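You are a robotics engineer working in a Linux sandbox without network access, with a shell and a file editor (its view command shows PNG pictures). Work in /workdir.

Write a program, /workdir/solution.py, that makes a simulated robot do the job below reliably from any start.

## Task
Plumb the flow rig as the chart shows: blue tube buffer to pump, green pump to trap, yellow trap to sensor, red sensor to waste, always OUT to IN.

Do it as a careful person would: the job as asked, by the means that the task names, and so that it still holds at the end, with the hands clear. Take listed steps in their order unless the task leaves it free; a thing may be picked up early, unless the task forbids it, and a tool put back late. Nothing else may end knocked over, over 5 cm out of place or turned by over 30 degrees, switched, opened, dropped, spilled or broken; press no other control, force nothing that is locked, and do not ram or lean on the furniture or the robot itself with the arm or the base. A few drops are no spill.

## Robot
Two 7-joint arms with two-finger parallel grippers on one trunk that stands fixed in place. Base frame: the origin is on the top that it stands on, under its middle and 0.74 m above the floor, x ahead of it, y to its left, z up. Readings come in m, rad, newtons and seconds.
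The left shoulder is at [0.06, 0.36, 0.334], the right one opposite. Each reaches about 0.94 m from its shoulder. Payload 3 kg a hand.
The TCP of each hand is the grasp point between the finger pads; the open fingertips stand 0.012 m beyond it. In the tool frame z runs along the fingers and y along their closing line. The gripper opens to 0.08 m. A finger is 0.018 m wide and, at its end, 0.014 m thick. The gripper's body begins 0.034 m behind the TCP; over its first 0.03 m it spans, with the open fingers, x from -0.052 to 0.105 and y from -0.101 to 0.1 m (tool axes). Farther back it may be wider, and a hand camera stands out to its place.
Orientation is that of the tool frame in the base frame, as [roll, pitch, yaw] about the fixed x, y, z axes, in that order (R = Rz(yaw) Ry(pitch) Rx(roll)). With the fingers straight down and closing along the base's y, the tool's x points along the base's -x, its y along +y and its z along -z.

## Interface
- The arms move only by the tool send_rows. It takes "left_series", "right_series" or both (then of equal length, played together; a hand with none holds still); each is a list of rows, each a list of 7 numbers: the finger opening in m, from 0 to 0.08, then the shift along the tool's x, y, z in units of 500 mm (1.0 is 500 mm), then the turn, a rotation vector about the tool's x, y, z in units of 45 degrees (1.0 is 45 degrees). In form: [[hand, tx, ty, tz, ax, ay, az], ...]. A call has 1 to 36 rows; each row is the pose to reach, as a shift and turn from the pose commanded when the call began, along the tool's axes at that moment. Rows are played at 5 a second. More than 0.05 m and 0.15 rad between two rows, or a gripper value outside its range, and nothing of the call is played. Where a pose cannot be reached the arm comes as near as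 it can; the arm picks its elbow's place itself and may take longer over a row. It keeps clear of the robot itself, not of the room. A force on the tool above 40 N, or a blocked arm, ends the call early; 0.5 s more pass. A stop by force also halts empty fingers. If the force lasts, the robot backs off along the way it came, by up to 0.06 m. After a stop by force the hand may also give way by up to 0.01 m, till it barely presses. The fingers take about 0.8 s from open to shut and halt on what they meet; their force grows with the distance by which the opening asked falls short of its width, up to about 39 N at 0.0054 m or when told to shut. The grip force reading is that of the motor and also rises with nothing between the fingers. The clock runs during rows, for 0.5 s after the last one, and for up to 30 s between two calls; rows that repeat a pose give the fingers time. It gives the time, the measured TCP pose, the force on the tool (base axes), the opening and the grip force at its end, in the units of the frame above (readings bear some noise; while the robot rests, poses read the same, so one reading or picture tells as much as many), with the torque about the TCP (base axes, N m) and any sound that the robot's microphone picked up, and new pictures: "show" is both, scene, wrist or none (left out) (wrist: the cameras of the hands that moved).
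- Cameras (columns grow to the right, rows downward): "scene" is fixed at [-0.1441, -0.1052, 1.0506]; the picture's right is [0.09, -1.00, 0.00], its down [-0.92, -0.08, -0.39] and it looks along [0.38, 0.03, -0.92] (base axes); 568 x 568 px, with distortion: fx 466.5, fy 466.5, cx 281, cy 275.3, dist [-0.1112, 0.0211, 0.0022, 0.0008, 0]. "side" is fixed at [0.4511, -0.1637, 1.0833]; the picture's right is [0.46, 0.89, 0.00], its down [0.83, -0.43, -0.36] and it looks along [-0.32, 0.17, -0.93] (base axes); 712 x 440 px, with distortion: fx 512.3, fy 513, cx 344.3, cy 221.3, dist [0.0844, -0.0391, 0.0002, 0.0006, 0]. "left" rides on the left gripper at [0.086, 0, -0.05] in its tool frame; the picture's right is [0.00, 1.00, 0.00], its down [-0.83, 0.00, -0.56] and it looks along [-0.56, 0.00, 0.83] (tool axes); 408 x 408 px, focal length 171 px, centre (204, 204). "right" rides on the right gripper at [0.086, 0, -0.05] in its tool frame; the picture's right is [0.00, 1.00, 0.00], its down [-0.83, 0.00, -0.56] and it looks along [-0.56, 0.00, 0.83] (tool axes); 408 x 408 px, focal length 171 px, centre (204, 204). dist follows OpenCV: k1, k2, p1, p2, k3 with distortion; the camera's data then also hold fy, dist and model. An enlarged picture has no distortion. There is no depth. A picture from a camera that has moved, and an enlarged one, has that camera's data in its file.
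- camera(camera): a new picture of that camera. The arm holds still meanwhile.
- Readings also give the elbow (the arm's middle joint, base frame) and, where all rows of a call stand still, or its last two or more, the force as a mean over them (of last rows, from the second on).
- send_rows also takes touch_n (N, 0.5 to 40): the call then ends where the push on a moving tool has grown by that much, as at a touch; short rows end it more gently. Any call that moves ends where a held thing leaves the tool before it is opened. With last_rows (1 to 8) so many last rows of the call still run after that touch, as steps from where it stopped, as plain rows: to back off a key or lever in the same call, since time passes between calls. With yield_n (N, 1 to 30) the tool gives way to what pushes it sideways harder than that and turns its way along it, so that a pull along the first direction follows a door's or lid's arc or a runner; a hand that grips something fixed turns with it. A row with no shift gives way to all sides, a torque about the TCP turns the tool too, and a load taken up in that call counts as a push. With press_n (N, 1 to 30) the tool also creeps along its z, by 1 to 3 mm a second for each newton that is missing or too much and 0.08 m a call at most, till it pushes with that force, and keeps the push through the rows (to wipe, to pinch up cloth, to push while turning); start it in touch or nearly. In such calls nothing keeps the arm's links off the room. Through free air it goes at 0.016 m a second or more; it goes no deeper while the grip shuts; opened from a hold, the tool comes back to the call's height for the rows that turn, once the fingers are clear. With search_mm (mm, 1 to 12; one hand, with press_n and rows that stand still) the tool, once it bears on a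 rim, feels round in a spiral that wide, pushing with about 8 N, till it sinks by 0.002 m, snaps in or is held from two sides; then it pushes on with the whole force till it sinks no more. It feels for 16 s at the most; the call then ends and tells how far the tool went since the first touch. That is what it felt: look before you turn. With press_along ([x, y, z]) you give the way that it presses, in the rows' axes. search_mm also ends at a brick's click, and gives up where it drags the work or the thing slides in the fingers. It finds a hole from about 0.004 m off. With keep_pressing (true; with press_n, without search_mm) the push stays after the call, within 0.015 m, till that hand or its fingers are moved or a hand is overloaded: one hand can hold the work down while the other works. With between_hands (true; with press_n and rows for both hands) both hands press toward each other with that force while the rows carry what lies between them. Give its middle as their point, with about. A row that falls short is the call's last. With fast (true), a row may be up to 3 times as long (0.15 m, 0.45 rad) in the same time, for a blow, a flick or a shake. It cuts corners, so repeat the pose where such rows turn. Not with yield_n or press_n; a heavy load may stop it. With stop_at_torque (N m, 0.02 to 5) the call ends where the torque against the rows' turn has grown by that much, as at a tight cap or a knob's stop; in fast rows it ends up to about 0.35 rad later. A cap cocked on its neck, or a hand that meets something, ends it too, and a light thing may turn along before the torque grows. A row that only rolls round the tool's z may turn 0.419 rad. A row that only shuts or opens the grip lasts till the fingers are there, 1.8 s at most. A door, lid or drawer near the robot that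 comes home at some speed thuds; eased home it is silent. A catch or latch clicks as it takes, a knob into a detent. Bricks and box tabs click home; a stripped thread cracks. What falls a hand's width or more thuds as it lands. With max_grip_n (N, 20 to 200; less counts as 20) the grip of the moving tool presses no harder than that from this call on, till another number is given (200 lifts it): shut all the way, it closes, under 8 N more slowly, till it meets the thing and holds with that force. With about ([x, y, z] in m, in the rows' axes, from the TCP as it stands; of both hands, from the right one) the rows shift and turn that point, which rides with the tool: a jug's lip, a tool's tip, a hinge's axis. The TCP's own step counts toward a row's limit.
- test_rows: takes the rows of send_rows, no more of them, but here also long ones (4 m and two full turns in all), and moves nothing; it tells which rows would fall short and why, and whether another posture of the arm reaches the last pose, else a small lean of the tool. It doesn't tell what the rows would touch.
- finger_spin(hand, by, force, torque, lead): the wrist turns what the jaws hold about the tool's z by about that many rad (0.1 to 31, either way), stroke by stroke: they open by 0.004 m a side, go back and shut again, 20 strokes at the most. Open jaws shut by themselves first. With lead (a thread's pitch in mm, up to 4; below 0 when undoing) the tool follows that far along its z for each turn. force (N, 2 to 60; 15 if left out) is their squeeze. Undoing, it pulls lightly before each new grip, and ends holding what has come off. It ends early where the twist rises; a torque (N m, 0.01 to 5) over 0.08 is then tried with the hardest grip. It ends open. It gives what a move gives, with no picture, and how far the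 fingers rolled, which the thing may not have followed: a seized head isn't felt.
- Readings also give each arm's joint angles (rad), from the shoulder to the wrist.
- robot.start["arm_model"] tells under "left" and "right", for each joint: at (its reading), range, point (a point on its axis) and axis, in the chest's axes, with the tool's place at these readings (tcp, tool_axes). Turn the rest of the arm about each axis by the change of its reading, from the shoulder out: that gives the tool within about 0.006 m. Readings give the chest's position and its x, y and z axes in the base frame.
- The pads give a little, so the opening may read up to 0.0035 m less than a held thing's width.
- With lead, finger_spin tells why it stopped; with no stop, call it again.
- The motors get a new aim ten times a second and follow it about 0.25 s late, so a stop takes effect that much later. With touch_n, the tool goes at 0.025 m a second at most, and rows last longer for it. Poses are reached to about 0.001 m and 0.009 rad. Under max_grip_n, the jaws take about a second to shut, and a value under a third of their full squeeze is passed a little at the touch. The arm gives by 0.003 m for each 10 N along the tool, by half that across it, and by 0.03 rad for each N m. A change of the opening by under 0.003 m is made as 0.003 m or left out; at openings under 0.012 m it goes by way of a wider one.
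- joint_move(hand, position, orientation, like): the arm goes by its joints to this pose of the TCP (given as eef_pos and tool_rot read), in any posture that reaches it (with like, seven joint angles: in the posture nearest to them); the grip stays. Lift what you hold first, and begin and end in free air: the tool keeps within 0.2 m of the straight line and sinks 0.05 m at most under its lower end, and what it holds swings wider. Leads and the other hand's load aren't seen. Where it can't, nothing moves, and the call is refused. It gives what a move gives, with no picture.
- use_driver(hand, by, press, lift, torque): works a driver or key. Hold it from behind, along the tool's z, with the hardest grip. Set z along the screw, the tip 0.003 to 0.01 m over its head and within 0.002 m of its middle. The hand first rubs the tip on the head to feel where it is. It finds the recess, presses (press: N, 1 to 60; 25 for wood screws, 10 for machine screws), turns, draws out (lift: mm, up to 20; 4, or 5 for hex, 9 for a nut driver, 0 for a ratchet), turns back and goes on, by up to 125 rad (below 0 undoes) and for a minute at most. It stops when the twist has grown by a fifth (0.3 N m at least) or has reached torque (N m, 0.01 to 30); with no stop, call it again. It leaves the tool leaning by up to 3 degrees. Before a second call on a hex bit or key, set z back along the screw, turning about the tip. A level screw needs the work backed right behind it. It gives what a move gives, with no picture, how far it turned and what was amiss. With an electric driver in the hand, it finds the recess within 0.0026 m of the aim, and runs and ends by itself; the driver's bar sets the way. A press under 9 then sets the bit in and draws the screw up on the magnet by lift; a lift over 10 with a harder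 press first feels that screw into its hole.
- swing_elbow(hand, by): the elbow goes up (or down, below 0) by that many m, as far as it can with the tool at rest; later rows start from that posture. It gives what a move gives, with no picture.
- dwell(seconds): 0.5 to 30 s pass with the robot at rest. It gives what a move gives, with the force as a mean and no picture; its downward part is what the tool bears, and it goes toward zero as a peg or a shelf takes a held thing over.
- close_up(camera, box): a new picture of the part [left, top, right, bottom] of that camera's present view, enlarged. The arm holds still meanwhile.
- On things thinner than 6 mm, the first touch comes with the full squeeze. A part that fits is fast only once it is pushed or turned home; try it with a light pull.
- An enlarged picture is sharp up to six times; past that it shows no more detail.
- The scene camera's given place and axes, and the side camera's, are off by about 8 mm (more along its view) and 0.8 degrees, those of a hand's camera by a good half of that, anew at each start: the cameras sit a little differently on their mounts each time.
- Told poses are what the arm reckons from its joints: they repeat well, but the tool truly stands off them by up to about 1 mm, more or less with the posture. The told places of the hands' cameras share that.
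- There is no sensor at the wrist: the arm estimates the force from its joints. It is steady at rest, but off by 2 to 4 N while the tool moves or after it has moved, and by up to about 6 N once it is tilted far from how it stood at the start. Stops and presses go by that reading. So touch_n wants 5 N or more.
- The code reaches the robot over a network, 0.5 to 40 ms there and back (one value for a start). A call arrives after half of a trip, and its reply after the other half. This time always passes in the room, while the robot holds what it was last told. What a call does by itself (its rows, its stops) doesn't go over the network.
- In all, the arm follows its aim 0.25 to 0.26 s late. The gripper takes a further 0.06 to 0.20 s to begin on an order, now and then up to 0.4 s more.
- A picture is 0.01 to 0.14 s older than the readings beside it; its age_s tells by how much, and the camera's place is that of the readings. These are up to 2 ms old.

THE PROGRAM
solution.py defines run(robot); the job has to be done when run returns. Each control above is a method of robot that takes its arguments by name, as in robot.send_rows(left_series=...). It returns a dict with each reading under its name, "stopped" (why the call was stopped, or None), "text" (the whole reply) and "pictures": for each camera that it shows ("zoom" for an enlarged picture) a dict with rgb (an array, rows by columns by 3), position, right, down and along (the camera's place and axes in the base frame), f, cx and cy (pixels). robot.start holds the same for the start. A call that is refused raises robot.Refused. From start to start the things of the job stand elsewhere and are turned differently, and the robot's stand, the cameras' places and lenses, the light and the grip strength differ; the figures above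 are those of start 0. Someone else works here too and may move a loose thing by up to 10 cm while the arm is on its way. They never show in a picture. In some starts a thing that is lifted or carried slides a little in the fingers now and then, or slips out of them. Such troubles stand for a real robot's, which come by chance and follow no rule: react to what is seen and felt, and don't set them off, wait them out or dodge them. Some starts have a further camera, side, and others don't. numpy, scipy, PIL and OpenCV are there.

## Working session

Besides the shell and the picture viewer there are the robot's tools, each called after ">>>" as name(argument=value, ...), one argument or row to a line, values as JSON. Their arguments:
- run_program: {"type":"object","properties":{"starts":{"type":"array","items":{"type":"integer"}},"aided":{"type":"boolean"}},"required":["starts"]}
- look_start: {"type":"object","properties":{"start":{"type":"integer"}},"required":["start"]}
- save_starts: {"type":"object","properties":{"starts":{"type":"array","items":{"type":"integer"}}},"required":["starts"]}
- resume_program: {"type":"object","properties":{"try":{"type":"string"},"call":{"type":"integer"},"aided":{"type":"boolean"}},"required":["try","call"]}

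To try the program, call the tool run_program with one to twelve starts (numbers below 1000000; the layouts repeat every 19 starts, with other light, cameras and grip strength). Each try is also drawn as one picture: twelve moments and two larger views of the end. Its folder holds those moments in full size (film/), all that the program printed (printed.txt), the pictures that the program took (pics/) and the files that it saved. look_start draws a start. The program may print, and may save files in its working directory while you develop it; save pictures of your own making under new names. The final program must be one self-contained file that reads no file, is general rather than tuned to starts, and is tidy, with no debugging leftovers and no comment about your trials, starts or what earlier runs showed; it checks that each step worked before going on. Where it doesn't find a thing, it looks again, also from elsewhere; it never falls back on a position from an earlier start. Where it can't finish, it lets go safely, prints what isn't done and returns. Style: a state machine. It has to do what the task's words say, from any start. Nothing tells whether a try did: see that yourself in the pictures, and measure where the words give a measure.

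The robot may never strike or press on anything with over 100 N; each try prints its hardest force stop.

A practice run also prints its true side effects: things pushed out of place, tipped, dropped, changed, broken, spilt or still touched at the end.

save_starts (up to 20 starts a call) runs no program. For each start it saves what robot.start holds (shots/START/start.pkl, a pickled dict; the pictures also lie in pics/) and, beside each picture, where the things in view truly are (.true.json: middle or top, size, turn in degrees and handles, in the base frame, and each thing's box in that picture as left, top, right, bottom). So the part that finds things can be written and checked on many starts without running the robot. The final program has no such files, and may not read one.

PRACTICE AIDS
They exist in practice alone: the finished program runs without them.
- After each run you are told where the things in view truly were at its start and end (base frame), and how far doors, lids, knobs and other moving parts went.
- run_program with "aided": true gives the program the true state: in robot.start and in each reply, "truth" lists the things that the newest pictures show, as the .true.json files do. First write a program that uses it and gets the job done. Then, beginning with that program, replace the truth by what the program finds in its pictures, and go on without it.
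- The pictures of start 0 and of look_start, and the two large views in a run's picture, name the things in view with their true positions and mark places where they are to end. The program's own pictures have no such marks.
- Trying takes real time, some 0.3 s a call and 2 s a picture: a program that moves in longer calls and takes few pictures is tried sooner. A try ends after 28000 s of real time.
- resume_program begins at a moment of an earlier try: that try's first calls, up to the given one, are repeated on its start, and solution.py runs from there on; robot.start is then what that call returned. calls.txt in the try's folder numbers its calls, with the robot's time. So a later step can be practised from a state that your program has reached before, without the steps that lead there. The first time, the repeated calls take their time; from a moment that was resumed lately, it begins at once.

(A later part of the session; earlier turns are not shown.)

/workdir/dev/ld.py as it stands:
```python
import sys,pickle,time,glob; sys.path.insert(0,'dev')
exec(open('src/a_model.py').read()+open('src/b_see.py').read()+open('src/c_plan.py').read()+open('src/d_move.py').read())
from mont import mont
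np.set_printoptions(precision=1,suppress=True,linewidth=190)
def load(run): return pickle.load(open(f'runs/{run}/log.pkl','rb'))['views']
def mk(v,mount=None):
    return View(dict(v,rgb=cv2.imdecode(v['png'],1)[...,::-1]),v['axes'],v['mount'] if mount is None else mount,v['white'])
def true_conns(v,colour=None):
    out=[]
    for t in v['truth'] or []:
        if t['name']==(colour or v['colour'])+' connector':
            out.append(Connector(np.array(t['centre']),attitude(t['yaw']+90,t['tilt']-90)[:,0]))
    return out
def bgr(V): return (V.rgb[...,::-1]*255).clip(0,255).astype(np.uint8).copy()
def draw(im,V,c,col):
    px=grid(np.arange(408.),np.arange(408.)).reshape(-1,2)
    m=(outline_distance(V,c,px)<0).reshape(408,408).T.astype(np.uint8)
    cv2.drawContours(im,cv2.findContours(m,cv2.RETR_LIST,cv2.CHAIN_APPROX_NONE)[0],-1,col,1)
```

```bash
cd /workdir && sed -n 330,800p src/e_job.py
```

```text
        area = around(np.array([min(self.target[0] - 0.02, x - 0.11), self.target[1], 0.0]), 0.125)
        for place, tilt in (([x - 0.02, y, 0.18], -20.0),
                            ([x - 0.075, y + 0.08 * side, 0.16], -6.0),
                            ([x - 0.075, y - 0.08 * side, 0.16], -6.0)):
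            self.travel(Pose(np.array(place), tool_axes(0.0, tilt)))
            views.append(self.look(area))
        self.connectors = measure_connectors(views, effort.port.colour, self.rig, self.target)
        self.clouds = {colour: np.r_[tube_points(views, colour, self.rig),
                                     nose_points(views, colour, self.rig, self.target)]
                       for colour in PAINTS}

    def survey(self):
        """Take a close look at the loose ends, and at their tube for places to grip it."""
        effort = self.effort
        self.measure()
        self.lines = [(connector, line_behind(connector, self.clouds[effort.port.colour]))
                      for connector in self.connectors]
        for port, connector in itertools.product((effort.port, effort.port.partner),
                                                 self.connectors):
            depth, beside = self.depth_in(port, connector)
            if beside < 0.003 and depth > NOSE[1] - NOSE[0] - 0.0015:
                self.plugged.add(port)
                return self.choose_port
        return self.choose_grip if self.connectors else self.seek

    def follow_tube(self):
        """The loose end is hidden or caught: follow the tube from its plugged end instead."""
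        effort, seat = self.effort, self.rig.seat(self.effort.port.partner)
        self.target = seat.at(-0.08) - [0.0, 0.07 * np.sign(seat.centre[1]), 0.0]
        self.take_arm(min(self.arms, key=lambda arm: arm.side * self.target[1]))
        self.measure()
        effort.idle_looks, effort.stuck, self.connectors = 0, set(), []
        line = line_from_port(effort.port.partner, self.clouds, self.rig)
        if not line:
            return self.seek
        spot, point, way = line[-1]
        self.lines = [(Connector(point - spot * way * [1, 1, 0], way), line)]
        return self.choose_grip

    def depth_in(self, port, connector):
        """How deep the nose's tip is in the port, and how far from the port's axis."""
        depth, side, height = (connector.at(NOSE[1]) - self.rig.mouth(port)) @ self.rig.axes
        return depth, np.hypot(side, height)

    def ranked_grips(self, grips, arm):
        """The grips that this arm may reach, with what they cost it, the cheapest first."""
        ranked = [replace(grip, cost=grip.cost + strain(grip.pose, arm.side)
                          + 1.5 * (grip.fit_to_plug and not self.can_plug(arm))) for grip in grips]
        return sorted((grip for grip in ranked if grip.cost < np.inf), key=lambda grip: grip.cost)

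    def choose_grip(self):
        """Take the cheapest grip that the arm reaches, unless the other arm has a better one."""
        effort, grips, scene = self.effort, [], (self.clouds, self.rig, self.plugged)
        for connector, line in self.lines:
            lag = self.lag(connector, [end for end, _ in self.lines])
            for grip in possible_grips(connector, line, effort.port, *scene):
                risk = winding_risk(grip.point, effort.port, *scene)
                grip.cost += min(100.0 * lag, 3.0) + 20.0 * risk / (1 + len(effort.used_spots) // 2)
                for bad in effort.bad_grips:
                    grip.cost += 2.0 * np.exp(-np.linalg.norm(grip.pose.position - bad) / 0.01)
                grips.append(grip)
        own, other = (self.ranked_grips(grips, arm) for arm in (self.arm, self.other_arm()))
        if other and not effort.stuck:
            own = [grip for grip in own if grip.cost < other[0].cost + 1.2]
        self.arm.opening = 0.025
        self.grip = self.first_in_reach(own, lambda grip: grip.way_in[0])
        if self.grip is not None:
            return self.hover
        effort.stuck = {self.arm.name}
        return self.seek

    # --- taking it ----------------------------------------------------------------------------

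    def hover(self):
        """Stand over the place to be gripped and check that the connector still lies there."""
        grip, effort = self.grip, self.effort
        above, colour = grip.way_in[0], effort.port.colour
        self.arm.opening = grip.opening
        self.travel(above)
        if self.arm.miss(above) > 0.008:
            self.note_bad_grip()
            raise Setback("the hand doesn't get over the connector")
        view = self.look(around(grip.point, 0.035, 0.01))
        if grip.on_collar:
            seen = fit_connector([view], colour, grip.connector, (0.004, 0.004, 0.0003, 8, 1))
            shift = np.linalg.norm(seen.centre - grip.connector.centre)
            there = seen.quality > 0.6 and shift < 0.003
        else:
            patch = grip.point + grid(*[np.linspace(-0.005, 0.005, 5)] * 2, [0.0])[:, :, 0]
            there = view.sample(view.paints[colour] + view.covered(colour), patch).max() > 0.5
        if there or effort.rechecked:
            effort.rechecked = False
            return self.take
        effort.rechecked, self.grip = True, None
        return self.seek

    def note_bad_grip(self):
        """Shun this place from now on; after three bad grips the other arm gets a turn."""
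        self.effort.bad_grips.append(self.grip.pose.position)
        if len(self.effort.bad_grips) % 3 == 0:
            self.effort.stuck = {self.arm.name}

    def take(self):
        """Feel down to the connector, shut the fingers and judge by their width what they hold."""
        grip, arm, effort = self.grip, self.arm, self.effort
        if arm.feel_to(*grip.way_in[1:]) < 0.006:
            arm.set_opening(0.0)
        if not self.holding() or arm.width > grip.widths[1]:
            self.note_bad_grip()
            self.let_go()
            return self.seek
        effort.stuck, effort.idle_looks = set(), 0
        grip.fit_to_plug &= arm.pose.is_near(grip.pose, 0.003, 5)
        grip.held = arm.pose.inverse() @ grip.pose @ grip.held
        grip.held.position[1] = 0.0
        depth, beside = self.depth_in(effort.port, grip.connector)
        if depth > 0.0 and beside < 0.005 and grip.fit_to_plug:
            return self.press
        self.follow(arm.pose.drawn_back(0.024))
        return self.carry if grip.fit_to_plug and self.can_plug(arm) else self.lay_out

    def free_space(self, place):
        """How far the other tubes are from a place on the table, as the overview showed them."""
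        span, view = np.arange(-0.05, 0.051, 0.002), self.overview
        lying = place * [1, 1, 0] + grid(span, span, [TUBE_RADIUS])[:, :, 0]
        rise = PORT_HEIGHT + 0.008 + self.rig.to_rig(lying)[..., :1] / 3  # of a tube from a port
        hanging = lying + np.clip(rise, 0.0, PORT_HEIGHT) * UP
        hung = {port.colour for port in self.plugged}
        taken = np.any([view.sample(paint, hanging if colour in hung else lying) > 0.4
                        for colour, paint in view.paints.items()
                        if colour != self.effort.port.colour], axis=0)
        distance = np.linalg.norm((lying - place) * [1.2, 1.0, 0.0], axis=2)
        return distance[taken].min(initial=0.05)

    def place_cost(self, place):
        """How badly the connector in hand would lie at this place, for its next grip."""
        effort, arm, y = self.effort, self.arm, place[1]
        plugger = arm if self.can_plug(arm) else self.other_arm()
        best_y = (arm.pose.position[1] + self.rig.mouth(effort.port)[1]) / 2
        best_depth = 0.06 if MODULE_TOPS[effort.port.module][1] > 0.15 else 0.075
        cost = 30 * abs(self.rig.to_rig(place)[0] + best_depth) + 6 * abs(y - best_y)
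        cost += 70 * (0.05 - self.free_space(place)) + 40 * max(plugger.side * y - 0.04, 0.0)
        if effort.port.partner in self.plugged:
            cost += 60 * max(0.04 - abs(y - self.rig.mouth(effort.port.partner)[1]), 0.0)
        staying = self.connectors if self.grip.trailing < 0.04 else []
        for other in staying:  # stay clear of the tube's other end, without crossing it
            way = np.sign(self.grip.connector.centre[1] - other.centre[1])
            cost += 70 * abs(way) * np.clip(0.05 - way * (y - other.centre[1]), 0.0, 0.05)
        for used in effort.used_spots:
            cost += np.exp(-np.linalg.norm(place - used) / 0.02)
        return cost

    def laying_places(self):
        """Places for the front of the stiff piece in the hand, with where the connector would end.

        Returns a list of (cost, place, end), the best first."""
        start, partner, places = self.grip.connector.centre, self.effort.port.partner, []
        for depth, y in itertools.product((0.05, 0.06, 0.075, 0.09, 0.11, 0.14),
                                          np.arange(-0.21, 0.211, 0.015)):
            place = np.array([self.rig.to_base([-depth, y, 0.0])[0], y, COLLAR[2]])
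            if partner in self.plugged and np.linalg.norm(place - self.rig.mouth(partner)) > 0.21:
                continue
            distance = np.linalg.norm(start - place) + 1e-6
            end = place + (start - place) * min(self.grip.trailing / distance, 1.0)
            cost = self.place_cost(end) + 40 * max(self.arm.side * y - 0.06, 0.0)
            cost += 80 * max(min(self.grip.trailing, 0.05) - np.linalg.norm(end - start), 0.0)
            places.append((cost, place, end))
        return sorted(places, key=lambda place: place[0])[:90]

    def laying_poses(self):
        """Grips as they could be set down to make the connector lie better, the best first."""
        grip, arm, options = self.grip, self.arm, []
        spare = min(0.015, self.slack(arm.pose) + 0.02)
        hand = grip.held.inverse().shifted([grip.trailing, 0.0, 0.0])
        share = min(grip.trailing / 0.08, 1.0)  # of the trailing tube in the connector's heading
        for (cost, place, end), heading, pitch in itertools.product(
                self.laying_places(), range(-180, 180, 15), (0, 10, -10)):
            pose = Pose(place, attitude(self.rig.yaw + heading, pitch)) @ hand
            height = max(pose.position[2] + abs(pitch) / 3000, lowest_height(pose.axes))
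            pose = pose.at_height(height + 0.001)
            hardship = strain(pose, arm.side)
            if (hardship < 3.0 and abs(heading_of(-pose.axes[:, 0])) < 120
                    and pose.place(HAND_BODY)[:, 2].min() > 0.012
                    and self.slack(pose) > spare and self.room(pose) > 0.005):
                bend = share * wrap(heading_of(end - place) - heading)
                across = abs(wrap(heading + bend))
                needed = 0.04 + 0.1 * np.sin(np.radians(min(across, 180 - across) - 25))
                total = cost + (1 - 0.6 * share) * across / 25 + abs(bend) / 60 + abs(pitch) / 30
                total += 60 * max(needed + self.rig.to_rig(end)[0], 0.0)  # room to grip it again
                options.append(replace(grip, point=end, pose=pose, cost=total + hardship))
        return sorted(options, key=lambda option: option.cost)

    def lay_out(self):
        """Lay the connector in a free place before the rig, pointing at it, for a better grip."""
        arm, effort = self.arm, self.effort
        chosen = self.first_in_reach(self.laying_poses(), lambda one: one.pose.shifted(0.025 * UP))
        if chosen is None:
            self.note_bad_grip()
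            self.put_down()
            self.back_off()
            return self.seek
        self.target = chosen.point
        effort.used_spots.append(self.target)
        self.travel(chosen.pose.shifted(0.025 * UP))
        if not self.holding():
            raise Setback("the connector slipped out")
        arm.feel_to(chosen.pose)
        carry_on = self.grip.on_collar and self.can_plug(arm) and effort.looks < MOST_LOOKS
        self.let_go()
        return self.survey if carry_on and not arm.twisted else self.seek

    # --- plugging it --------------------------------------------------------------------------

    def plug_pose(self, gap, yaw, roll):
        """The hand's pose that holds the nose that gap before the port.

        The nose points up a little, as the push bends the wrist the other way. Further pushes
        with the same grip try other slopes."""
        axes = attitude(self.rig.yaw + yaw, (2, 6, -2)[self.grip.presses % 3], roll)
        tip = self.rig.mouth(self.effort.port) - gap * self.rig.inward
        return Pose(tip - NOSE[1] * axes[:, 0], axes) @ self.grip.held.inverse()

    def way_to_port(self):
        """Poses that lead before the port, the last being the one to press from; or None."""
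        for yaw, roll in self.arm.side * APPROACHES:
            before = self.plug_pose(0.012, 3 * yaw, roll)
            start, home = self.plug_pose(0.004, yaw, roll), self.plug_pose(-0.011, yaw, roll)
            if self.rig.clearance(home.place(HAND_BODY), self.plugged) > 0.0015:
                way = self.route(before, start, home)
                if way:
                    return way + [start]
        return None

    def carry(self):
        """Bring the connector before its port."""
        way = self.way_to_port()
        if way is None:
            self.effort.too_short = {self.arm.name} if self.can_plug(self.other_arm()) else set()
            return self.lay_out
        self.follow(*way[:-1])
        return self.aim

    def aim(self):
        """Look how the connector now sits in the fingers, and set its nose before the hole."""
        arm, grip = self.arm, self.grip
        if not self.holding():
            raise Setback("the connector slipped out")
        expected = arm.pose @ grip.held
        view = arm.look(around(expected.position, 0.015, 0.015))
        seen = measure_held(view, self.effort.port.colour, expected)
        if seen is None:
            grip.held = arm.pose.inverse() @ expected.shifted(-0.012 * UP)  # it may hang lower
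            return self.lay_out
        grip.held = arm.pose.inverse() @ seen
        grip.held.position[1] = 0.0
        sound = grip.presses < 3 and grip.lean < MOST_LEAN + 6 and not grip.by_the_rim
        way = sound and self.way_to_port()
        if not way:
            return self.lay_out
        arm.move(*way, step=0.008)
        if arm.miss(way[-1]) > 0.006:
            raise Setback("the hand doesn't get to the port")
        return self.press

    def press(self):
        """Press the connector in, feeling for the hole and if need be rocking it, till it snaps."""
        arm, port, inward = self.arm, self.effort.port, self.rig.inward
        snapped = arm.push([arm.pose] * 3, inward, search_mm=5)
        if not snapped and self.holding():
            mouth = Pose(self.rig.mouth(port), self.rig.axes)
            hand = mouth.inverse() @ arm.pose
            poses = [mouth @ Pose(np.zeros(3), attitude(*turn)) @ hand for turn in ROCKING]
            snapped = arm.push(poses, inward)
        if snapped:
            self.plugged.add(port)
            self.verified = False
            self.let_go(0.02)
            return self.choose_port
        self.grip.presses += 1
        arm.move(arm.pose.shifted(-0.02 * inward), step=0.005)
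        return self.aim

    # --- checking and ending ------------------------------------------------------------------

    def inspect(self):
        """Look at every port; those whose collar doesn't meet the panel are to be done again."""
        self.inspections += 1
        for arm in self.arms:
            arm.heard_pop = False
        arm, unseen, self.crept = self.arm, set(self.plugged), []
        arm.opening = 0.08
        if arm.twisted:
            self.come_up()
        for y in -arm.side * np.array([0.17, 0.0, -0.17, 0.1, -0.1]):
            seats = {port: self.rig.seat(port) for port in unseen
                     if abs(self.rig.port_y(port) - y) < 0.13}
            if not seats:
                continue
            place = self.rig.to_base([-0.05, y, 0.15])
            place[1] = arm.side * np.clip(arm.side * place[1], -0.18, 0.08)
            self.travel(Pose(place, tool_axes(self.rig.yaw, -5.0)))
            view = arm.look(np.concatenate([around(seat.centre, 0.03) for seat in seats.values()]))
            gaps = {}
            for port, seat in seats.items():
                seen = fit_connector([view], port.colour, seat, (0.004, 0.001, 0.0001, 2, 1))
                gap = (seat.centre - seen.centre) @ self.rig.inward
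                if seen.quality > 0.6 and gap < 0.0035:
                    gaps[port] = gap
            unseen -= set(gaps)
            flush = min([0.0002, *gaps.values()])
            self.crept += [port for port, gap in gaps.items()
                           if gap - flush > 0.0005 + 0.001 * self.reseated.count(port)]
        self.plugged -= unseen
        self.verified = True
        return self.choose_port

    def reseat(self):
        """Take hold of a connector that has crept out a little, and press it home again."""
        self.effort, self.verified = Effort(self.crept.pop()), False
        self.reseated.append(self.effort.port)
        y = self.rig.mouth(self.effort.port)[1]
        self.take_arm(self.arm if self.arm.side * y < 0.05 else self.other_arm())
        arm, seat = self.arm, self.rig.seat(self.effort.port)
        self.grip = make_grip(seat, PLUG_SPOT, seat.at(PLUG_SPOT), seat.axis, self.rig.yaw, 24.0,
                              0.009)
        arm.opening = self.grip.opening + 0.003
        for yaw, roll in arm.side * APPROACHES:
            home = self.plug_pose(NOSE[0] - NOSE[1], yaw, roll)
            if self.rig.clearance(home.place(HAND_BODY), self.plugged) > 0.002:
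                way = self.route(home.drawn_back(0.03), home)
                if way:
                    arm.move(*way)
                    if arm.feel_to(home) < 0.003:
                        arm.set_opening(0.0)
                    if self.holding():
                        arm.push([arm.pose] * 5, self.rig.inward, force=22)
                    self.let_go(0.02)
                    break
        return self.choose_port

    def recover(self):
        """After a setback: put down what is held, get the hand clear and look afresh."""
        arm = self.arm
        if arm is None:
            return self.clear_the_way if self.setbacks < MOST_SETBACKS else None
        if self.holding() and self.failed_state in (self.take, self.carry, self.aim, self.press):
            self.back_off()
            return self.lay_out
        self.put_down()
        self.back_off()
        if self.setbacks >= MOST_SETBACKS:
            return self.finish
        if any(arm.rig is None for arm in self.arms):
            return self.find_the_rig
        busy = self.effort is not None and self.effort.port not in self.plugged
        return self.seek if busy else self.choose_port

    def finish(self):
        self.put_arm_away()
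        return None


def run(robot):
    Plumber(robot).run()
```

```bash
cd /workdir && cat src/b_see.py
```

```text
# ---------------------------------------------------------------------------------------------
# Seeing
# ---------------------------------------------------------------------------------------------

class View:
    """A picture of a hand's camera, with that camera's place corrected for its mount."""

    def __init__(self, picture, tool, mount, white):
        self.rgb = np.asarray(picture["rgb"], np.float32) / (255.0 * np.float32(white))
        self.grey = self.rgb.mean(axis=2)
        self.hsv = cv2.cvtColor(cv2.GaussianBlur(self.rgb, (0, 0), 0.7) + 0.01, cv2.COLOR_RGB2HSV)
        self.paints = {colour: self.paint(*spec) for colour, spec in PAINTS.items()}
        self.hidden = np.zeros_like(self.grey)
        self.focal = picture["f"]
        self.middle = np.array([picture["cx"], picture["cy"]]) - 0.5
        self.tool = tool
        self.told_origin = np.array(picture["position"])
        self.told_axes = np.array([picture["right"], picture["down"], picture["along"]])
        self.remount(mount)

    def remount(self, mount):
        """mount: the camera's shift and turn (rad) from its told place, in the tool's axes."""
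        self.origin = self.told_origin + self.tool @ mount[:3]
        self.axes = self.told_axes @ Rotation.from_rotvec(self.tool @ mount[3:]).as_matrix().T

    def paint(self, hue, tolerance, none, full):
        near = np.clip((tolerance - np.abs(wrap(self.hsv[..., 0] - hue))) / 5.0 + 0.5, 0, 1)
        return near * np.clip((self.hsv[..., 1] - none) / (full - none), 0, 1)

    def hide(self, corners):
        """Disregard what lies behind or within the convex body with these corners."""
        pixels = np.clip(self.project(corners), -1e4, 1e4).astype(np.int32)
        cv2.fillConvexPoly(self.hidden, cv2.convexHull(pixels), 1.0)
        for paint in self.paints.values():
            paint[self.hidden > 0] = 0.0

    def covered(self, colour):
        """Where something else may hide a thing of this colour."""
        others = [paint for name, paint in self.paints.items() if name != colour]
        return np.max(others + [self.hidden], axis=0)

    def project(self, points):
        local = (points - self.origin) @ self.axes.T
        return self.middle + self.focal * local[..., :2] / np.maximum(local[..., 2:], 1e-3)

    def rays(self, pixels):
        flat = (pixels - self.middle) / self.focal
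        return np.concatenate([flat, np.ones_like(flat[..., :1])], axis=-1) @ self.axes

    def pixel_size(self, points):
        return (points - self.origin) @ self.axes[2] / self.focal

    def shows(self, point, margin=0):
        pixel = self.project(point)
        return bool(np.all(pixel > margin) and np.all(pixel < len(self.grey) - 1 - margin))

    def sample(self, image, points, outside=0.0):
        """The image's values where a two-dimensional array of points appears."""
        where = np.clip(self.project(points), -1e4, 1e4).astype(np.float32)
        return cv2.remap(image, where, None, cv2.INTER_LINEAR, borderValue=outside)


def white_of(picture):
    """The colour cast of a camera, from a picture that shows mostly grey and white things."""
    rgb = cv2.blur(np.asarray(picture["rgb"], np.float32), (5, 5)).reshape(-1, 3)
    rgb = rgb[(rgb.min(axis=1) > 30) & (rgb.max(axis=1) < 245)]
    return np.median(rgb / rgb.mean(axis=1, keepdims=True), axis=0) if len(rgb) else np.ones(3)


def find_rig(view):
    """The rig's rough place, by the light and dark pattern of its front; None if it isn't seen."""
    grey = cv2.GaussianBlur(view.grey, (0, 0), 1.0)
    middles = np.array([Rig.module_y(module) for module in MODULES])
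    across = (middles[:, None] + MODULE_WIDTH * np.array([-0.42, 0.0, 0.42])).ravel()
    ends = (middles[0] + MODULE_WIDTH / 2 + 0.012) * np.array([1, -1])
    groups = [(1.0, grid([0.0], across, [0.058])), (1.0, grid([0.007], across, [MODULE_HEIGHT])),
              (1.0, grid([0.0], middles, [0.02, 0.035])), (0.4, grid([0.0], across, [BAND_HEIGHT])),
              (0.3, grid([0.0], middles[1:] + MODULE_PITCH / 2, [0.04, 0.06, 0.08])),
              (0.5, grid([0.0], [Rig.port_y(port) for port in PORTS], [PORT_HEIGHT])),
              (0.6, grid([0.0], ends, [0.04, 0.06, 0.08])), (0.6, grid([-0.01], middles, [0.0]))]
    points = np.concatenate([group.reshape(-1, 3) for _, group in groups])
    light = np.concatenate([np.full(group.size // 3, value) for value, group in groups])
    light = unit(light - light.mean())
    places = grid(np.arange(0.18, 0.42, 0.003), np.arange(-0.18, 0.18, 0.004), [0.0])
    places = places.reshape(-1, 1, 3)
    best, found = 0.6, None
    for yaw in np.arange(-20.0, 20.1, 1.0):
        seen = view.sample(grey, places + points @ attitude(yaw).T, float(grey.mean()))
        seen -= seen.mean(axis=1, keepdims=True)
        score = seen @ light / (np.linalg.norm(seen, axis=1) + 0.02)
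        if score.max() > best:
            best, found = score.max(), Rig(*places[score.argmax(), 0], yaw)
    return found


def match_ports(view, rig, slack):
    """The pixels of the empty ports that the view shows within slack of their expected places."""
    step, half = 0.0004, 27
    radius = step * np.linalg.norm(grid(*[np.arange(-half, half + 1)] * 2), axis=-1)
    model = np.select([radius < PORT_HOLE, radius < PORT_RING], [0.2, 0.6], 1.0)
    model = cv2.GaussianBlur(model.astype(np.float32), (0, 0), 1.2)
    reach = int(slack / step)
    span = step * np.arange(-half - reach, half + reach + 1)
    patch = grid([0.0], span, span)[0] @ rig.axes.T
    scores = {port: cv2.matchTemplate(view.sample(view.grey, rig.mouth(port) + patch), model,
                                      cv2.TM_CCOEFF_NORMED)
              for port in PORTS if view.shows(rig.mouth(port))}
    matches = {}
    for port, score in scores.items():
        i, j = np.unravel_index(score.argmax(), score.shape)
        if score[i, j] < 0.85 or min(i, j) < 1 or max(i, j) >= 2 * reach:
            continue
        fine = [0.5 * (a - c) / min(a - 2 * b + c, -1e-9)
                for a, b, c in (score[i - 1:i + 2, j], score[i, j - 1:j + 2])]
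        shift = step * (np.array([i, j]) + fine - reach)
        matches[port] = view.project(rig.mouth(port) + rig.axes[:, 1:] @ shift)
    return matches


def calibrate(views, rig):
    """The camera's mount and the rig's place that best explain the ports in all the views.

    Returns None if too few ports are seen or if they don't agree."""
    state = np.r_[np.zeros(6), rig.pose]
    spread = np.array([0.005] * 3 + [0.008] * 3 + [0.05, 0.05, 0.0001, 10.0])
    expected = state.copy()

    def errors(guess):
        placed, parts = Rig(*guess[6:]), [0.2 * (guess - expected) / spread]
        for view, found in zip(views, matches):
            view.remount(guess[:6])
            for port, pixel in found.items():
                mouth = placed.mouth(port)
                parts.append((view.project(mouth) - pixel) * view.pixel_size(mouth) * 1000)
        return np.concatenate(parts)

    for slack in (0.024, 0.008, 0.003):
        matches = [match_ports(view, Rig(*state[6:]), slack) for view in views]
        if sum(len(found) >= 2 for found in matches) < 3:
            return None
        state = least_squares(errors, state, loss="soft_l1", f_scale=0.3, x_scale=spread).x
        miss = np.abs(errors(state)[len(state):])
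    return (state[:6], Rig(*state[6:])) if np.median(miss) < 0.5 else None


def outline_distance(view, connector, pixels):
    """How far the pixels lie outside the outline of the connector's coloured parts."""
    distances = []
    for part in (COLLAR, RELIEF, (RELIEF[0] - 0.008, RELIEF[0], TUBE_RADIUS)):
        rims = view.project(connector.rims(*part))
        hull = rims[cv2.convexHull(rims.astype(np.float32), returnPoints=False)[:, 0]]
        edges = np.roll(hull, -1, axis=0) - hull + 1e-9
        normals = unit(edges[:, ::-1] * [1, -1])
        distances.append((pixels @ normals.T - (hull * normals).sum(axis=1)).max(axis=1))
    return np.min(distances, axis=0)


def fit_connector(views, colour, guess, spread, rounds=2):
    """Move a guessed connector till its outline covers its colour in all the views.

    spread: how far it may be off along its axis, sideways, upward, in heading and in pitch."""
    frame = attitude(heading_of(guess.axis), pitch_of(guess.axis))
    spread, state = np.array([*spread, 0.0002]), np.zeros(6)  # the last one swells the outline
    views = [view for view in views if view.shows(guess.centre, 5)]

    def moved(change):
        change = change * spread
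        return Connector(guess.centre + frame @ change[:3], frame @ attitude(*change[3:5])[:, 0])

    def cover(change, view, pixels):
        outside = outline_distance(view, moved(change), pixels) * view.pixel_size(guess.centre)
        return 0.5 - 0.5 * np.tanh((outside - (change[5] - 0.5) * spread[5]) / 0.0006)

    def errors(change):
        return np.concatenate([change] + [0.3 * (cover(change, view, pixels) - seen) * weight
                                          for view, pixels, seen, weight in patches])

    if not views:
        return Connector(guess.centre, guess.axis, 0.0)
    for _ in range(rounds):
        patches, connector = [], moved(state)
        for view in views:
            size = view.pixel_size(guess.centre)
            pixels = view.project(connector.centre) + grid(
                *[np.arange(-0.026, 0.026, 0.0007) / size] * 2).reshape(-1, 2)
            keep = (outline_distance(view, connector, pixels) * size < 0.004) & np.all(
                (pixels > 0) & (pixels < len(view.grey) - 1), axis=1)
            where = pixels[None, keep].astype(np.float32)
            seen, other = (cv2.remap(image, where, None, cv2.INTER_LINEAR)[0]
                           for image in (view.paints[colour], view.covered(colour)))
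            patches.append((view, pixels[keep], seen, 1.0 - other))
        state = least_squares(errors, state, max_nfev=12, ftol=1e-3, xtol=1e-3).x
    connector, overlaps = moved(state), []
    for view, pixels, seen, weight in patches:
        model = cover(state, view, pixels)
        overlaps.append((np.minimum(model, seen) * weight).sum()
                        / max((np.maximum(model, seen) * weight).sum(), 1.0))
    connector.quality = float(np.mean(overlaps))
    return connector


def connector_stencil(heading, step):
    """Weights that favour a connector with that heading on a map of one colour."""
    span = step * np.arange(-int(0.028 / step), int(0.028 / step) + 1)
    along, side, _ = np.moveaxis(grid(span, span, [0.0])[:, :, 0] @ attitude(heading), -1, 0)
    side = np.abs(side)
    beside = (along > COLLAR[0] + 0.001) & (along < COLLAR[1] - 0.001)
    behind = (along > RELIEF[0] - 0.005) & (along < COLLAR[0] - 0.002)
    ahead = (along > COLLAR[1] + 0.002) & (along < COLLAR[1] + 0.007)
    parts = ((0.5, beside & (side < 0.003)), (0.4, beside & (side > 0.003) & (side < 0.0058)),
             (0.1, behind & (side < 0.002)), (-0.4, beside & (side > 0.0085) & (side < 0.011)),
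             (-0.3, behind & (side > 0.0055) & (side < 0.009)), (-0.3, ahead & (side < 0.004)))
    return sum(weight * part / part.sum() for weight, part in parts).astype(np.float32)


def spot_connectors(views, colour, rig, y_range, heights, least):
    """Rough places of the connectors of one colour in front of the rig, the likeliest first."""
    step = 0.0012
    xs, ys = np.arange(-rig.origin[0] - 0.02, 0.0, step), np.arange(*y_range, step)
    headings = np.arange(0.0, 360.0, 15.0)
    stencils = [connector_stencil(heading, step) for heading in headings]
    others = [view.covered(colour) for view in views]
    best = np.zeros((len(xs), len(ys)), np.float32)
    best_height, best_heading = best.copy(), best.copy()
    for height in heights:
        points = rig.to_base(grid(xs, ys, [height])[:, :, 0])
        own = np.array([view.sample(view.paints[colour], points) for view in views])
        hidden = np.array([view.sample(other, points, 1.0) for view, other in zip(views, others)])
        solid = np.minimum((own + 0.8 * hidden).min(axis=0), own.max(axis=0) + 0.4 * hidden.min(0))
        if not solid.any():
            continue
        for heading, stencil in zip(headings, stencils):
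            score = cv2.filter2D(solid, -1, stencil, borderType=cv2.BORDER_CONSTANT) - height
            better = score > best
            best[better] = score[better]
            best_height[better], best_heading[better] = height, heading
    found = []
    while best.max() > least and len(found) < 5:
        i, j = np.unravel_index(best.argmax(), best.shape)
        found.append(Connector(rig.to_base([xs[i], ys[j], best_height[i, j]]),
                               attitude(rig.yaw + best_heading[i, j])[:, 0], float(best[i, j])))
        way = attitude(best_heading[i, j])[1::-1, 0] / step
        ends = [tuple(int(value) for value in [j, i] + along * way) for along in (-0.02, 0.006)]
        cv2.line(best, *ends, 0.0, int(0.018 / step))
    return found


def settled(connector):
    """The connector resting on the table, if it was measured to lie about that low."""
    axis = connector.axis if abs(pitch_of(connector.axis)) > 2.5 else connector.axis * [1, 1, 0]
    resting = Connector(connector.centre.copy(), unit(axis), connector.quality)
    resting.centre[2] -= resting.rims(*COLLAR)[:, 2].min()
    return resting if connector.centre[2] < resting.centre[2] + 0.0015 else connector


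def measure_connectors(views, colour, rig, near):
    """The connectors of one colour near a place, measured in several views."""
    y = rig.to_rig(near)[1]
    heights = (0.0065, 0.011, 0.017, 0.024, 0.032, 0.040, PORT_HEIGHT)
    found = []
    for rough in spot_connectors(views, colour, rig, (y - 0.12, y + 0.12), heights, 0.45):
        fits = [rough]
        for sign in (1, -1, -1):  # nose and tail are easily mistaken for each other
            guess = Connector(fits[-1].centre, sign * fits[-1].axis)
            fits.append(fit_connector(views, colour, guess, (0.005, 0.005, 0.005, 15, 15)))
        found.append(settled(max(fits[1:], key=lambda fit: fit.quality)))
    kept = []
    for fit in sorted(found, key=lambda fit: -fit.quality):
        sight = unit(fit.centre - views[0].origin)
        apart = [np.linalg.norm(np.cross(fit.centre - one.centre, sight)) for one in kept]
        if fit.quality > 0.65 and min(apart, default=1.0) > 0.011:
            kept.append(fit)
    return kept[:2]


def measure_held(view, colour, expected):
    """The pose of a connector between the fingers, seen from behind; None if it doesn't show.

    Slid and pitched versions of the expected pose are scored by the edges at its three rims."""
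    smooth = cv2.GaussianBlur(view.rgb, (0, 0), 1.5)
    tint = cv2.cvtColor(np.float32([[[PAINTS[colour][0], 1, 1]]]), cv2.COLOR_HSV2RGB)[0, 0]
    tint = unit(tint - tint.mean())
    rear, front, radius = COLLAR[0] + 0.001, COLLAR[1] - 0.0005, COLLAR[2] - 0.0002  # chamfered
    face, side = expected.place([rear, 0.0, 0.0]), expected.axes[:, 1]
    sight = unit(face - view.origin)
    slides = grid(np.linspace(-0.009, 0.009, 7), np.linspace(-0.0012, 0.0012, 7),
                  np.linspace(-0.01, 0.01, 51)).reshape(-1, 3)
    faces = face + slides @ np.array([sight, side, np.cross(sight, side)])
    best, found = 1.35, None
    for pitch in range(-40, 51, 2):
        axes = expected.axes @ attitude(0.0, pitch)
        outward = CIRCLE @ axes[:, 1:].T

        def edge(along, size):
            """The colours just inside a rim, and their step to those just outside."""
            middles = faces[:, None] + (along - rear) * axes[:, 0]
            inside, outside = (view.sample(smooth, middles + (size + offset) * outward)
                               for offset in (-0.0003, 0.0003))
            return inside, inside - outside

        inside, step = edge(rear, radius)
        score = np.tanh(np.linalg.norm(step, axis=2) / 0.06) * np.clip(inside @ tint / 0.08, 0, 1)
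        step = edge(RELIEF[0] + 0.0007, RELIEF[2] - 0.0001)[1]
        score += np.tanh(np.linalg.norm(step, axis=2) / 0.03)
        to_camera = unit(view.origin - face - (front - rear) * axes[:, 0] - radius * outward)
        in_sight = np.clip((to_camera * outward).sum(axis=1) / 0.08, 0, 1)
        score += 1.5 * in_sight * (np.tanh(edge(front, radius)[1] @ tint / 0.04) - 0.55)
        score = score.mean(axis=1) - 0.002 * abs(pitch) - 12.5 * np.abs(slides[:, 0])
        if score.max() > best:
            best, found = score.max(), Pose(faces[score.argmax()] - rear * axes[:, 0], axes)
    return found if found and stray_share(view, colour, found) < 0.08 else None


def stray_share(view, colour, pose):
    """How much of the thick coloured thing between the fingers lies outside a connector's pose."""
    size = view.pixel_size(pose.position)
    disc = cv2.getStructuringElement(cv2.MORPH_ELLIPSE, (int(0.0045 / size) * 2 + 1,) * 2)
    coloured = (view.paints[colour] > 0.4).astype(np.uint8)
    pixels = np.argwhere(cv2.morphologyEx(coloured, cv2.MORPH_OPEN, disc, borderValue=0))[::7, ::-1]
    pixels = pixels[np.abs(pixels[:, 0] - view.project(pose.position)[0]) * size < COLLAR[2]]
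    outside = outline_distance(view, Connector(pose.position, pose.axes[:, 0]), pixels) * size
    return np.count_nonzero(outside > 0.0012) / max(len(pixels), 1)


def nose_points(views, colour, rig, near):
    """Points (x, y, z, radius) on the white noses of the connectors of one colour near a place."""
    y = rig.to_rig(near)[1]
    found = spot_connectors(views, colour, rig, (y - 0.12, y + 0.12), (0.0065, 0.011), 0.6)
    points = [np.r_[point, NOSE[2]] for one in found for point in one.at([0.014, 0.018])]
    return np.reshape(points, (-1, 4))


def tube_points(views, colour, rig):
    """Points (x, y, z, radius) on the middle line of a tube, as the first view shows it."""
    ridges, gaps = [], []
    for view in views:
        depth = cv2.distanceTransform((view.paints[colour] > 0.5).astype(np.uint8), cv2.DIST_L2, 5)
        ridge = (depth > 1.5) & (depth > cv2.dilate(depth, np.ones((5, 5))) - 0.8)
        gap = cv2.distanceTransform((~ridge).astype(np.uint8), cv2.DIST_L2, 5)
        ridges.append((ridge, depth))
        gaps.append(np.where(view.covered(colour) > 0.5, np.minimum(gap, 2.5), gap))
    first, (ridge, depth) = views[0], ridges[0]
    rows, columns = np.nonzero(ridge)
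    rays = first.rays(np.stack([columns, rows], axis=1).astype(float))
    down = rays[:, 2] < -0.2
    rays, widths = rays[down][:20000], depth[rows, columns][down][:20000]
    if not len(rays):
        return np.zeros((0, 4))
    heights = np.arange(TUBE_RADIUS, 0.08, 0.001)
    points = first.origin + rays[:, None] * ((heights - first.origin[2]) / rays[:, 2:])[..., None]
    miss = sum(np.minimum(view.sample(gap, points, 3.5), 8.0)
               for view, gap in zip(views[1:], gaps[1:])) / max(len(views) - 1, 1)
    level = (miss + 25.0 * heights).argmin(axis=1)
    index = np.arange(len(level))
    points, miss = points[index, level], miss[index, level]
    radii = np.clip(widths * first.pixel_size(points), TUBE_RADIUS, COLLAR[2])
    cloud = np.c_[points, radii][(miss < 4.0) & (rig.to_rig(points)[:, 0] < 0.0)]
    _, cell = np.unique(np.round(cloud[:, :2] / 0.002), axis=0, return_inverse=True)
    cell = cell.ravel()
    return np.array([np.median(cloud[cell == k], axis=0) for k in np.unique(cell)]).reshape(-1, 4)


def trace_tube(connector, cloud, length=0.19, step=0.007):
    """Follow a tube back from its connector, also across short stretches where it is hidden.

    Returns a list of (distance along the tube, point, way to the connector)."""
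    cloud, flatten = cloud[cloud[:, 3] < 0.005, :3], np.array([1.0, 1.0, 0.4])  # heights are rough
    points, distances = list(connector.at([COLLAR[0], RELIEF[0]])), [-COLLAR[0], -RELIEF[0]]
    while len(cloud) and distances[-1] < length:
        offsets = (cloud - points[-1]) * flatten
        spans = np.linalg.norm(offsets, axis=1) + 1e-9
        ahead = offsets @ unit((points[-1] - points[-2]) * flatten) / spans
        costs = np.where((spans > step) & (ahead > 0.2), spans * (4.0 - 3.0 * ahead), np.inf)
        if costs.min() > 0.08:
            break
        near = np.linalg.norm(offsets - offsets[costs.argmin()], axis=1) < 0.003
        points.append(np.median(cloud[near], axis=0))
        distances.append(distances[-1] + np.linalg.norm(points[-1] - points[-2]))
    return [(distance, point, unit(before - after)) for distance, before, point, after
            in zip(distances[2:], points[1:], points[2:], points[3:])]
```

```bash
cd /workdir && ls runs | tail -20; cat dev/sum.py; cat dev/sub.py; python3 dev/sum.py 029_start38 | cut -c1-200 | head -120
```

```text
024_start34
024_start35
024_start36
024_start37
025_start0
025_start2
026_start30
027_start30
028_start49
028_start50
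028_start52
028_start53
028_start54
028_start55
029_start38
029_start39
029_start40
029_start42
029_start43
029_start44
import sys,re
import numpy as np
run=sys.argv[1]; a=int(sys.argv[2]) if len(sys.argv)>2 else 0; b=int(sys.argv[3]) if len(sys.argv)>3 else 1e9
n=0; st=''; line=''; out=[]; view=0; first=True
def nums(s): return [float(x) for x in re.findall(r'-?\d+\.?\d*',s)]
for l in open(f'runs/{run}/dev.txt'):
    m=re.match(r'\s+#(\d+)',l)
    if m: n=int(m[1])
    if not a<=n<=b: continue
    if l[0]!=' ':
        w=l.split(); st=w[0] if w else st
        if st in('SURVEY','FOLLOW_TUBE'): line+=f"\n#{n} {w[1][0]}:{w[4][:4]}{w[5][0]} {w[6][0]}{' FOLLOW'*(st!='SURVEY')}"; first=True
        elif st in('INSPECT','RESEAT','RECOVER','FINISH'): line+=f' [{st}]'
        elif st=='PRESS': line+=' P'
        elif st=='LAY_OUT': line+=' L'
    elif m and ' view ' in l:
        view=int(l.split()[-1])
        if st in('SURVEY','FOLLOW_TUBE') and first: line+=f' v{view}'; first=False
        if st=='AIM': line+=f' aim{view}'
    elif l.startswith('  conn'): v=nums(l); line+=f" c({v[0]*1000:.0f},{v[1]*1000:.0f},{v[2]*1000:.0f} h{v[3]:.0f} p{v[4]:.0f} q{v[5]*100:.0f})"
    elif l.startswith('  grip'): v=nums(l); line+=f" G(y{v[3]:.0f} t{v[4]:.0f} s{v[6]*1000:.0f} ${v[8]:.1f}{' plug' if 'plug' in l else ''}{' side%.0f,%.0f'%tuple(v[9:11]) if any(v[9:11]) else ''})"
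    elif l.startswith('  end'): v=nums(l); line+=f"->{v[0]*1000:.0f},{v[1]*1000:.0f}"
    elif l.startswith('  SETBACK'): line+=' !'+re.sub(r'stopped in row \d+ \(\w+ hand\): ','',l[10:].strip())[:32]
    elif l.startswith('      held'): line+=' None' if 'held None' in l else ''
    elif l.startswith('      fit') and st=='HOVER': v=nums(l); line+='' if v[-1]>0.6 and np.hypot(*v[:2])<3 else f' moved{v[:2]}q{v[-1]}'
    elif m:
        if st=='TAKE' and 'touch_n' in l and 'stopped' in l: line+=' touch'
        if st=='TAKE' and 'touch_n' in prev and ' w' not in line[line.rfind(' G('):]: line+=f" w{float(re.search(r' w (\S+)',l)[1])*1000:.1f}"
        if st=='LAY_OUT' and 'touch_n' in l: v=nums(l.split(' p ')[1]); line=line[:line.rfind(' L')+2]+''.join(re.findall(r' <[^>]*>',line[line.rfind(' L'):]))+f"({v[0]*1000:.0f},{v[1]*1000:.0f},{v[2]*1000:.0f} y{v[3]:.0f} t{v[4]:.0f})"
        h=re.search(r'heard: ([^|]*)',l)
        if h: line+=f" <{h[1].strip()}@{n}>"
    if m: prev=l
print(line)
def sub(f,a,b):
    f=f if '/' in f else 'src/'+{'a':'a_model','b':'b_see','c':'c_plan','d':'d_move','e':'e_job'}[f]+'.py'
    s=open(f).read(); assert s.count(a)==1,(f,a,s.count(a)); open(f,'w').write(s.replace(a,b))

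#40 b:BUFFO r v11 c(248,-47,6 h-2 p0 q93) c(240,-93,6 h-4 p0 q92) G(y-2 t26 s-7 $0.1 plug) w11.7 aim15 P !the arm was blocked (arm near th [RECOVER] L(212,120,16 y0 t26)->220,120
#78 b:BUFFO r v17 c(225,122,6 h-3 p0 q92) G(y-3 t26 s-7 $0.1 plug) w11.7 aim21 P <snap@100>
#108 b:PUMPI r v23 c(211,-10,6 h-51 p0 q88) G(y-52 t13 s-38 $5.1) w2.7 L(168,105,25 y-0 t3)->205,105
#141 b:PUMPI r v28 c(209,79,6 h-28 p0 q91) G(y-28 t18 s-11 $0.2 plug) w12.0 aim32 P <snap@165>
#173 g:TRAPI r v34 c(161,96,10 h30 p-4 q90) G(y30 t-0 s5 $2.2) w12.0 L(209,105,14 y0 t4)->205,105
#197 g:TRAPI r v38 c(205,104,8 h5 p-6 q93) G(y5 t13 s-7 $0.0 plug) w11.7 aim42 P <snap@221>
#226 g:PUMPO r v44 c(122,-78,6 h-66 p0 q90) G(y-36 t-15 s-7 $2.5) w12.0 L(198,-45,17 y-0 t-15)->205,-45
#250 g:PUMPO r v48 c(208,-47,7 h-47 p-3 q89) G(y-17 t13 s-7 $0.8 plug) w11.7 aim52 P <snap@274>
#282 y:SENSI r v54 c(255,173,6 h5 p0 q91) c(250,222,6 h6 p0 q80) G(y8 t13 s-29 $4.3) w4.8 L(176,-60,16 y-0 t13)->205,-60
#315 y:SENSI r v59 c(205,-62,7 h-18 p-3 q91) G(y-18 t13 s-7 $0.0 plug) w11.7 aim63 P <snap@340>
#348 y:TRAPO r v65 c(222,140,8 h31 p-7 q77) G(y31 t18 s-11 $1.8 plug side-12,21) w11.4 aim69 L(188,90,23 y0 t15)->205,90
#376 y:TRAPO r v70 c(194,102,9 h46 p-13 q77) G(y16 t7 s-1 $3.8 side-31,-9) w11.7 L(217,90,17 y0 t19)->220,90
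#406 y:TRAPO r v75 c(223,106,10 h47 p-18 q88) G(y7 t7 s-7 $4.9 plug side27,-21) touch w51.0
#425 y:TRAPO r v80 c(223,107,10 h47 p-19 q88) G(y31 t13 s-35 $5.4 side16,-11) w3.0 L(172,16,24 y0 t3)->205,15
#452 y:TRAPO r v85 c(204,38,8 h29 p-11 q82) G(y19 t7 s-11 $1.5 plug side-23,-8) w11.7 aim89 P <snap@476> <pop@480>
#485 r:WASTI l v91 c(262,64,6 h3 p0 q87) c(264,16,6 h8 p0 q87) G(y-7 t-28 s-163 $7.9) w2.4 L(90,-106,22 y30 t-28)->224,-14 [INSPECT]
#527 b:PUMPI l v101 c(192,-39,9 h-39 p-16 q87) G(y-39 t7 s5 $3.4 side-32,11) touch w0.0
#547 b:PUMPI l v106 c(222,-39,6 h-19 p0 q87) G(y-39 t30 s-7 $4.8 plug side-40,1) w0.0
#571 b:PUMPI l v111 c(218,-28,9 h-35 p-15 q86) G(y-25 t7 s-11 $8.2 plug side-22,10) w0.0
#591 b:PUMPI l FOLLOW v116 c(219,-68,20 h-73 p0 q0)
#611 b:PUMPI l v120 c(249,-32,9 h-16 p-12 q78) G(y4 t-15 s-163 $8.7) w3.0 L(200,72,29 y3 t-15) !the tube is caught [RECOVER]
#642 b:PUMPI l v125 c(246,-30,6 h-19 p0 q74) G(y-34 t13 s-122 $8.3) w2.7 L(172,106,18 y-15 t23)->238,29 !the hand doesn't come up [RECOVER] !the hand doesn't come up [RECOVER] !the hand doesn't come u
```

```bash
cd /workdir && cat dev/lay.py | head -40; ls runs/029_start39; ls v | head; cat dev/vw.py; cat dev/dec.py
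```

```text
import json,glob,numpy as np,cv2
COL=dict(blue=(255,0,0),green=(0,160,0),yellow=(0,190,220),red=(0,0,255))
ims=[]
for s in range(19):
    T={}
    for f in glob.glob(f'shots/{s}/pics/*.true.json'):
        j=json.load(open(f))
        for t in (j if isinstance(j,list) else j.get('things',j)):
            T[(t['name'],tuple(np.round(t.get('centre',t.get('top',[0,0,0])),3)))]=t
    im=np.full((260,500,3),255,np.uint8); px=lambda p:(int(250-p[1]*620),int(210-p[0]*620))
    cv2.line(im,px([0.28,0.28]),px([0.28,-0.28]),(0,0,0),2); cv2.circle(im,px([0,0]),25,(0,0,0),1)
    for y in (.36,-.36): cv2.circle(im,px([0.06,y]),50,(0,0,0),1)
    row=[]
    for (n,c),t in sorted(T.items()):
        if n.endswith('connector'):
            h=np.radians(t['yaw']+90); d=np.array([np.cos(h),np.sin(h),0]); c=np.array(c)
            cv2.line(im,px(c-.013*d),px(c+.02*d),COL[n.split()[0]],6); cv2.line(im,px(c),px(c-.17*d),COL[n.split()[0]],2)
            row.append(f"{n[0]}({c[0]*1000:.0f},{c[1]*1000:.0f},{(t['yaw']+270)%360-180:.0f})")
    print(s,' '.join(row))
    cv2.putText(im,str(s),(5,22),0,0.7,(0,0,0),2); ims.append(im)
ims.append(ims[0]*0)
cv2.imwrite('v/a.png',np.vstack([np.hstack(ims[i:i+4]) for i in range(0,20,4)]))
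calls.txt
dev.txt
film
film.png
log.pkl
pics
printed.txt
solution.py
a.png
b.png
c.png
sc0.png
sc12.png
sc18.png
sc6.png
import sys,pickle,cv2,numpy as np
sys.path.insert(0,'dev')
from mont import mont
L=pickle.load(open(f'runs/{sys.argv[1]}/log.pkl','rb'))['views']
size,cols=int(sys.argv[2]),int(sys.argv[3])
sel=[]
for a in sys.argv[4:]:
    if a.isdigit(): sel.append(int(a))
    elif ':' in a and a[0].isdigit(): sel+=list(range(*[int(x) for x in a.split(':')]))
    else:
        st,*r=a.split(':'); r=[int(x) for x in r]
        sel+=[i for i,v in enumerate(L) if v['state']==st][slice(*r) if r else slice(None)]
ims=[]
for i in sel:
    v=L[i]; im=cv2.imdecode(v['png'],1)[::-1,::-1].copy()
    cv2.putText(im,f"{i} #{v['n']} {v['state']} {v['cam'][0]} p{v['port']}",(4,20),0,0.7,(0,0,255),2); ims.append(im)
mont(ims,'v/a.png',size,cols)
exec(open('dev/ld.py').read()); exec(open('src/e_job.py').read())
np.set_printoptions(precision=3)
class FakeRobot:
    start={'left_width':0.08,'right_width':0.08}
ims=[]
for arg in sys.argv[1:]:
    run,i=arg.split(':'); i=int(i); L=load(run)
    vs=L[i:i+3]; v=vs[0]; rig=Rig(*v['rig']); plugged={PORTS[k] for k in v['plugged']}; port=PORTS[v['port']]
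    ov=[x for x in L[:i] if x['state']=='seek'][-1]
    V=[mk(x) for x in vs]; O=mk(ov)
    for w in V+[O]:
        for p in plugged: w.hide(rig.seat(p).rims(RELIEF[0], COLLAR[1], COLLAR[2] + 0.0015))
    P=Plumber(FakeRobot()); P.plugged=plugged; P.effort=Effort(port); P.overview=O
    for a in P.arms: a.rig=rig
    P.arm=P.arms[v['cam']=='right']
    P.connectors=cs=measure_connectors(V,port.colour,rig,v['target'])
    P.clouds=clouds={c:np.r_[tube_points(V,c,rig),nose_points(V,c,rig,v['target'])] for c in PAINTS}
    k=1200; im=np.full((400,700,3),255,np.uint8)
    px=lambda p:(int(350-p[1]*k),int(370-p[0]*k))
    COL=dict(blue=(255,0,0),green=(0,160,0),yellow=(0,200,230),red=(0,0,255))
    cv2.line(im,px([0.28,1]),px([0.28,-1]),(0,0,0),2)
    G=grid(np.arange(0.0,0.28,0.002),np.arange(-0.29,0.29,0.002),[0.01])[:,:,0]
    for c in PAINTS:
        for p in G[O.sample(O.paints[c],G)>0.5]: cv2.circle(im,px(p),1,tuple(int(170+x/3) for x in COL[c]),-1)
    for c,cl in clouds.items():
        for p in cl: cv2.circle(im,px(p),int(p[3]*k),COL[c],1)
    t0=time.time()
    lines=[(c,line_behind(c,clouds[port.colour])) for c in cs]
    if not cs and port.partner in plugged:
        line=line_from_port(port.partner,clouds,rig); print('line',len(line))
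        if line: s,p,w=line[-1]; lines=[(Connector(p-s*w,w),line)]
    grips=[]
    for c,line in lines:
        cv2.arrowedLine(im,px(c.at(-0.021)),px(c.at(0.021)),(0,0,0),2)
        for g in possible_grips(c,line,port,clouds,rig,plugged):
            g.cost+=min(100*P.lag(c,[e for e,_ in lines]),3)+20*winding_risk(g.point,port,clouds,rig,plugged); grips.append(g)
    gs=P.ranked_grips(grips,P.arm)
    print(arg,port,v['cam'],[(c.centre,round(heading_of(c.axis))) for c,_ in lines],len(gs),round(time.time()-t0,1))
    for n,g in enumerate([g for g in gs if g.on_collar][:1]+[g for g in gs if not g.on_collar and g.spot>-0.09][:1]+[g for g in gs if g.spot<-0.09][:1]):
        P.grip=g; a=P.arm; a.opening=0.0; up=g.pose.drawn_back(0.024)
        a.readings.update({a.name+'_width':0.012 if g.on_collar else 0.003,a.name+'_eef_pos':up.position,a.name+'_tool_rot':Rotation.from_matrix(up.axes).as_euler('xyz')})
        t0=time.time(); o=P.laying_poses()[:1]
        print('    ',round(g.spot,3),g.pose.position,'yaw',round(heading_of(-g.pose.axes[:,0])),'tilt',round(pitch_of(-g.pose.axes[:,0])),'cost',round(g.cost,2),'plug'*g.fit_to_plug,'->',[(x.pose.position,round(heading_of(-x.pose.axes[:,0])),x.point,round(float(x.cost),1)) for x in o],round(time.time()-t0,1))
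        col=(255,0,255) if g is gs[0] else (150,150,150)
        cv2.circle(im,px(g.point),9,col,2)
        for x in o: cv2.arrowedLine(im,px(g.point),px(x.pose.position),col,1,tipLength=0.05); cv2.line(im,px(x.pose.position),px(x.point),col,3)
    cv2.putText(im,arg,(5,20),0,0.6,(0,0,0),1); ims.append(im)
while len(ims)%2: ims.append(ims[0]*0)
cv2.imwrite('v/a.png',np.vstack([np.hstack(ims[i:i+2]) for i in range(0,len(ims),2)]))
```

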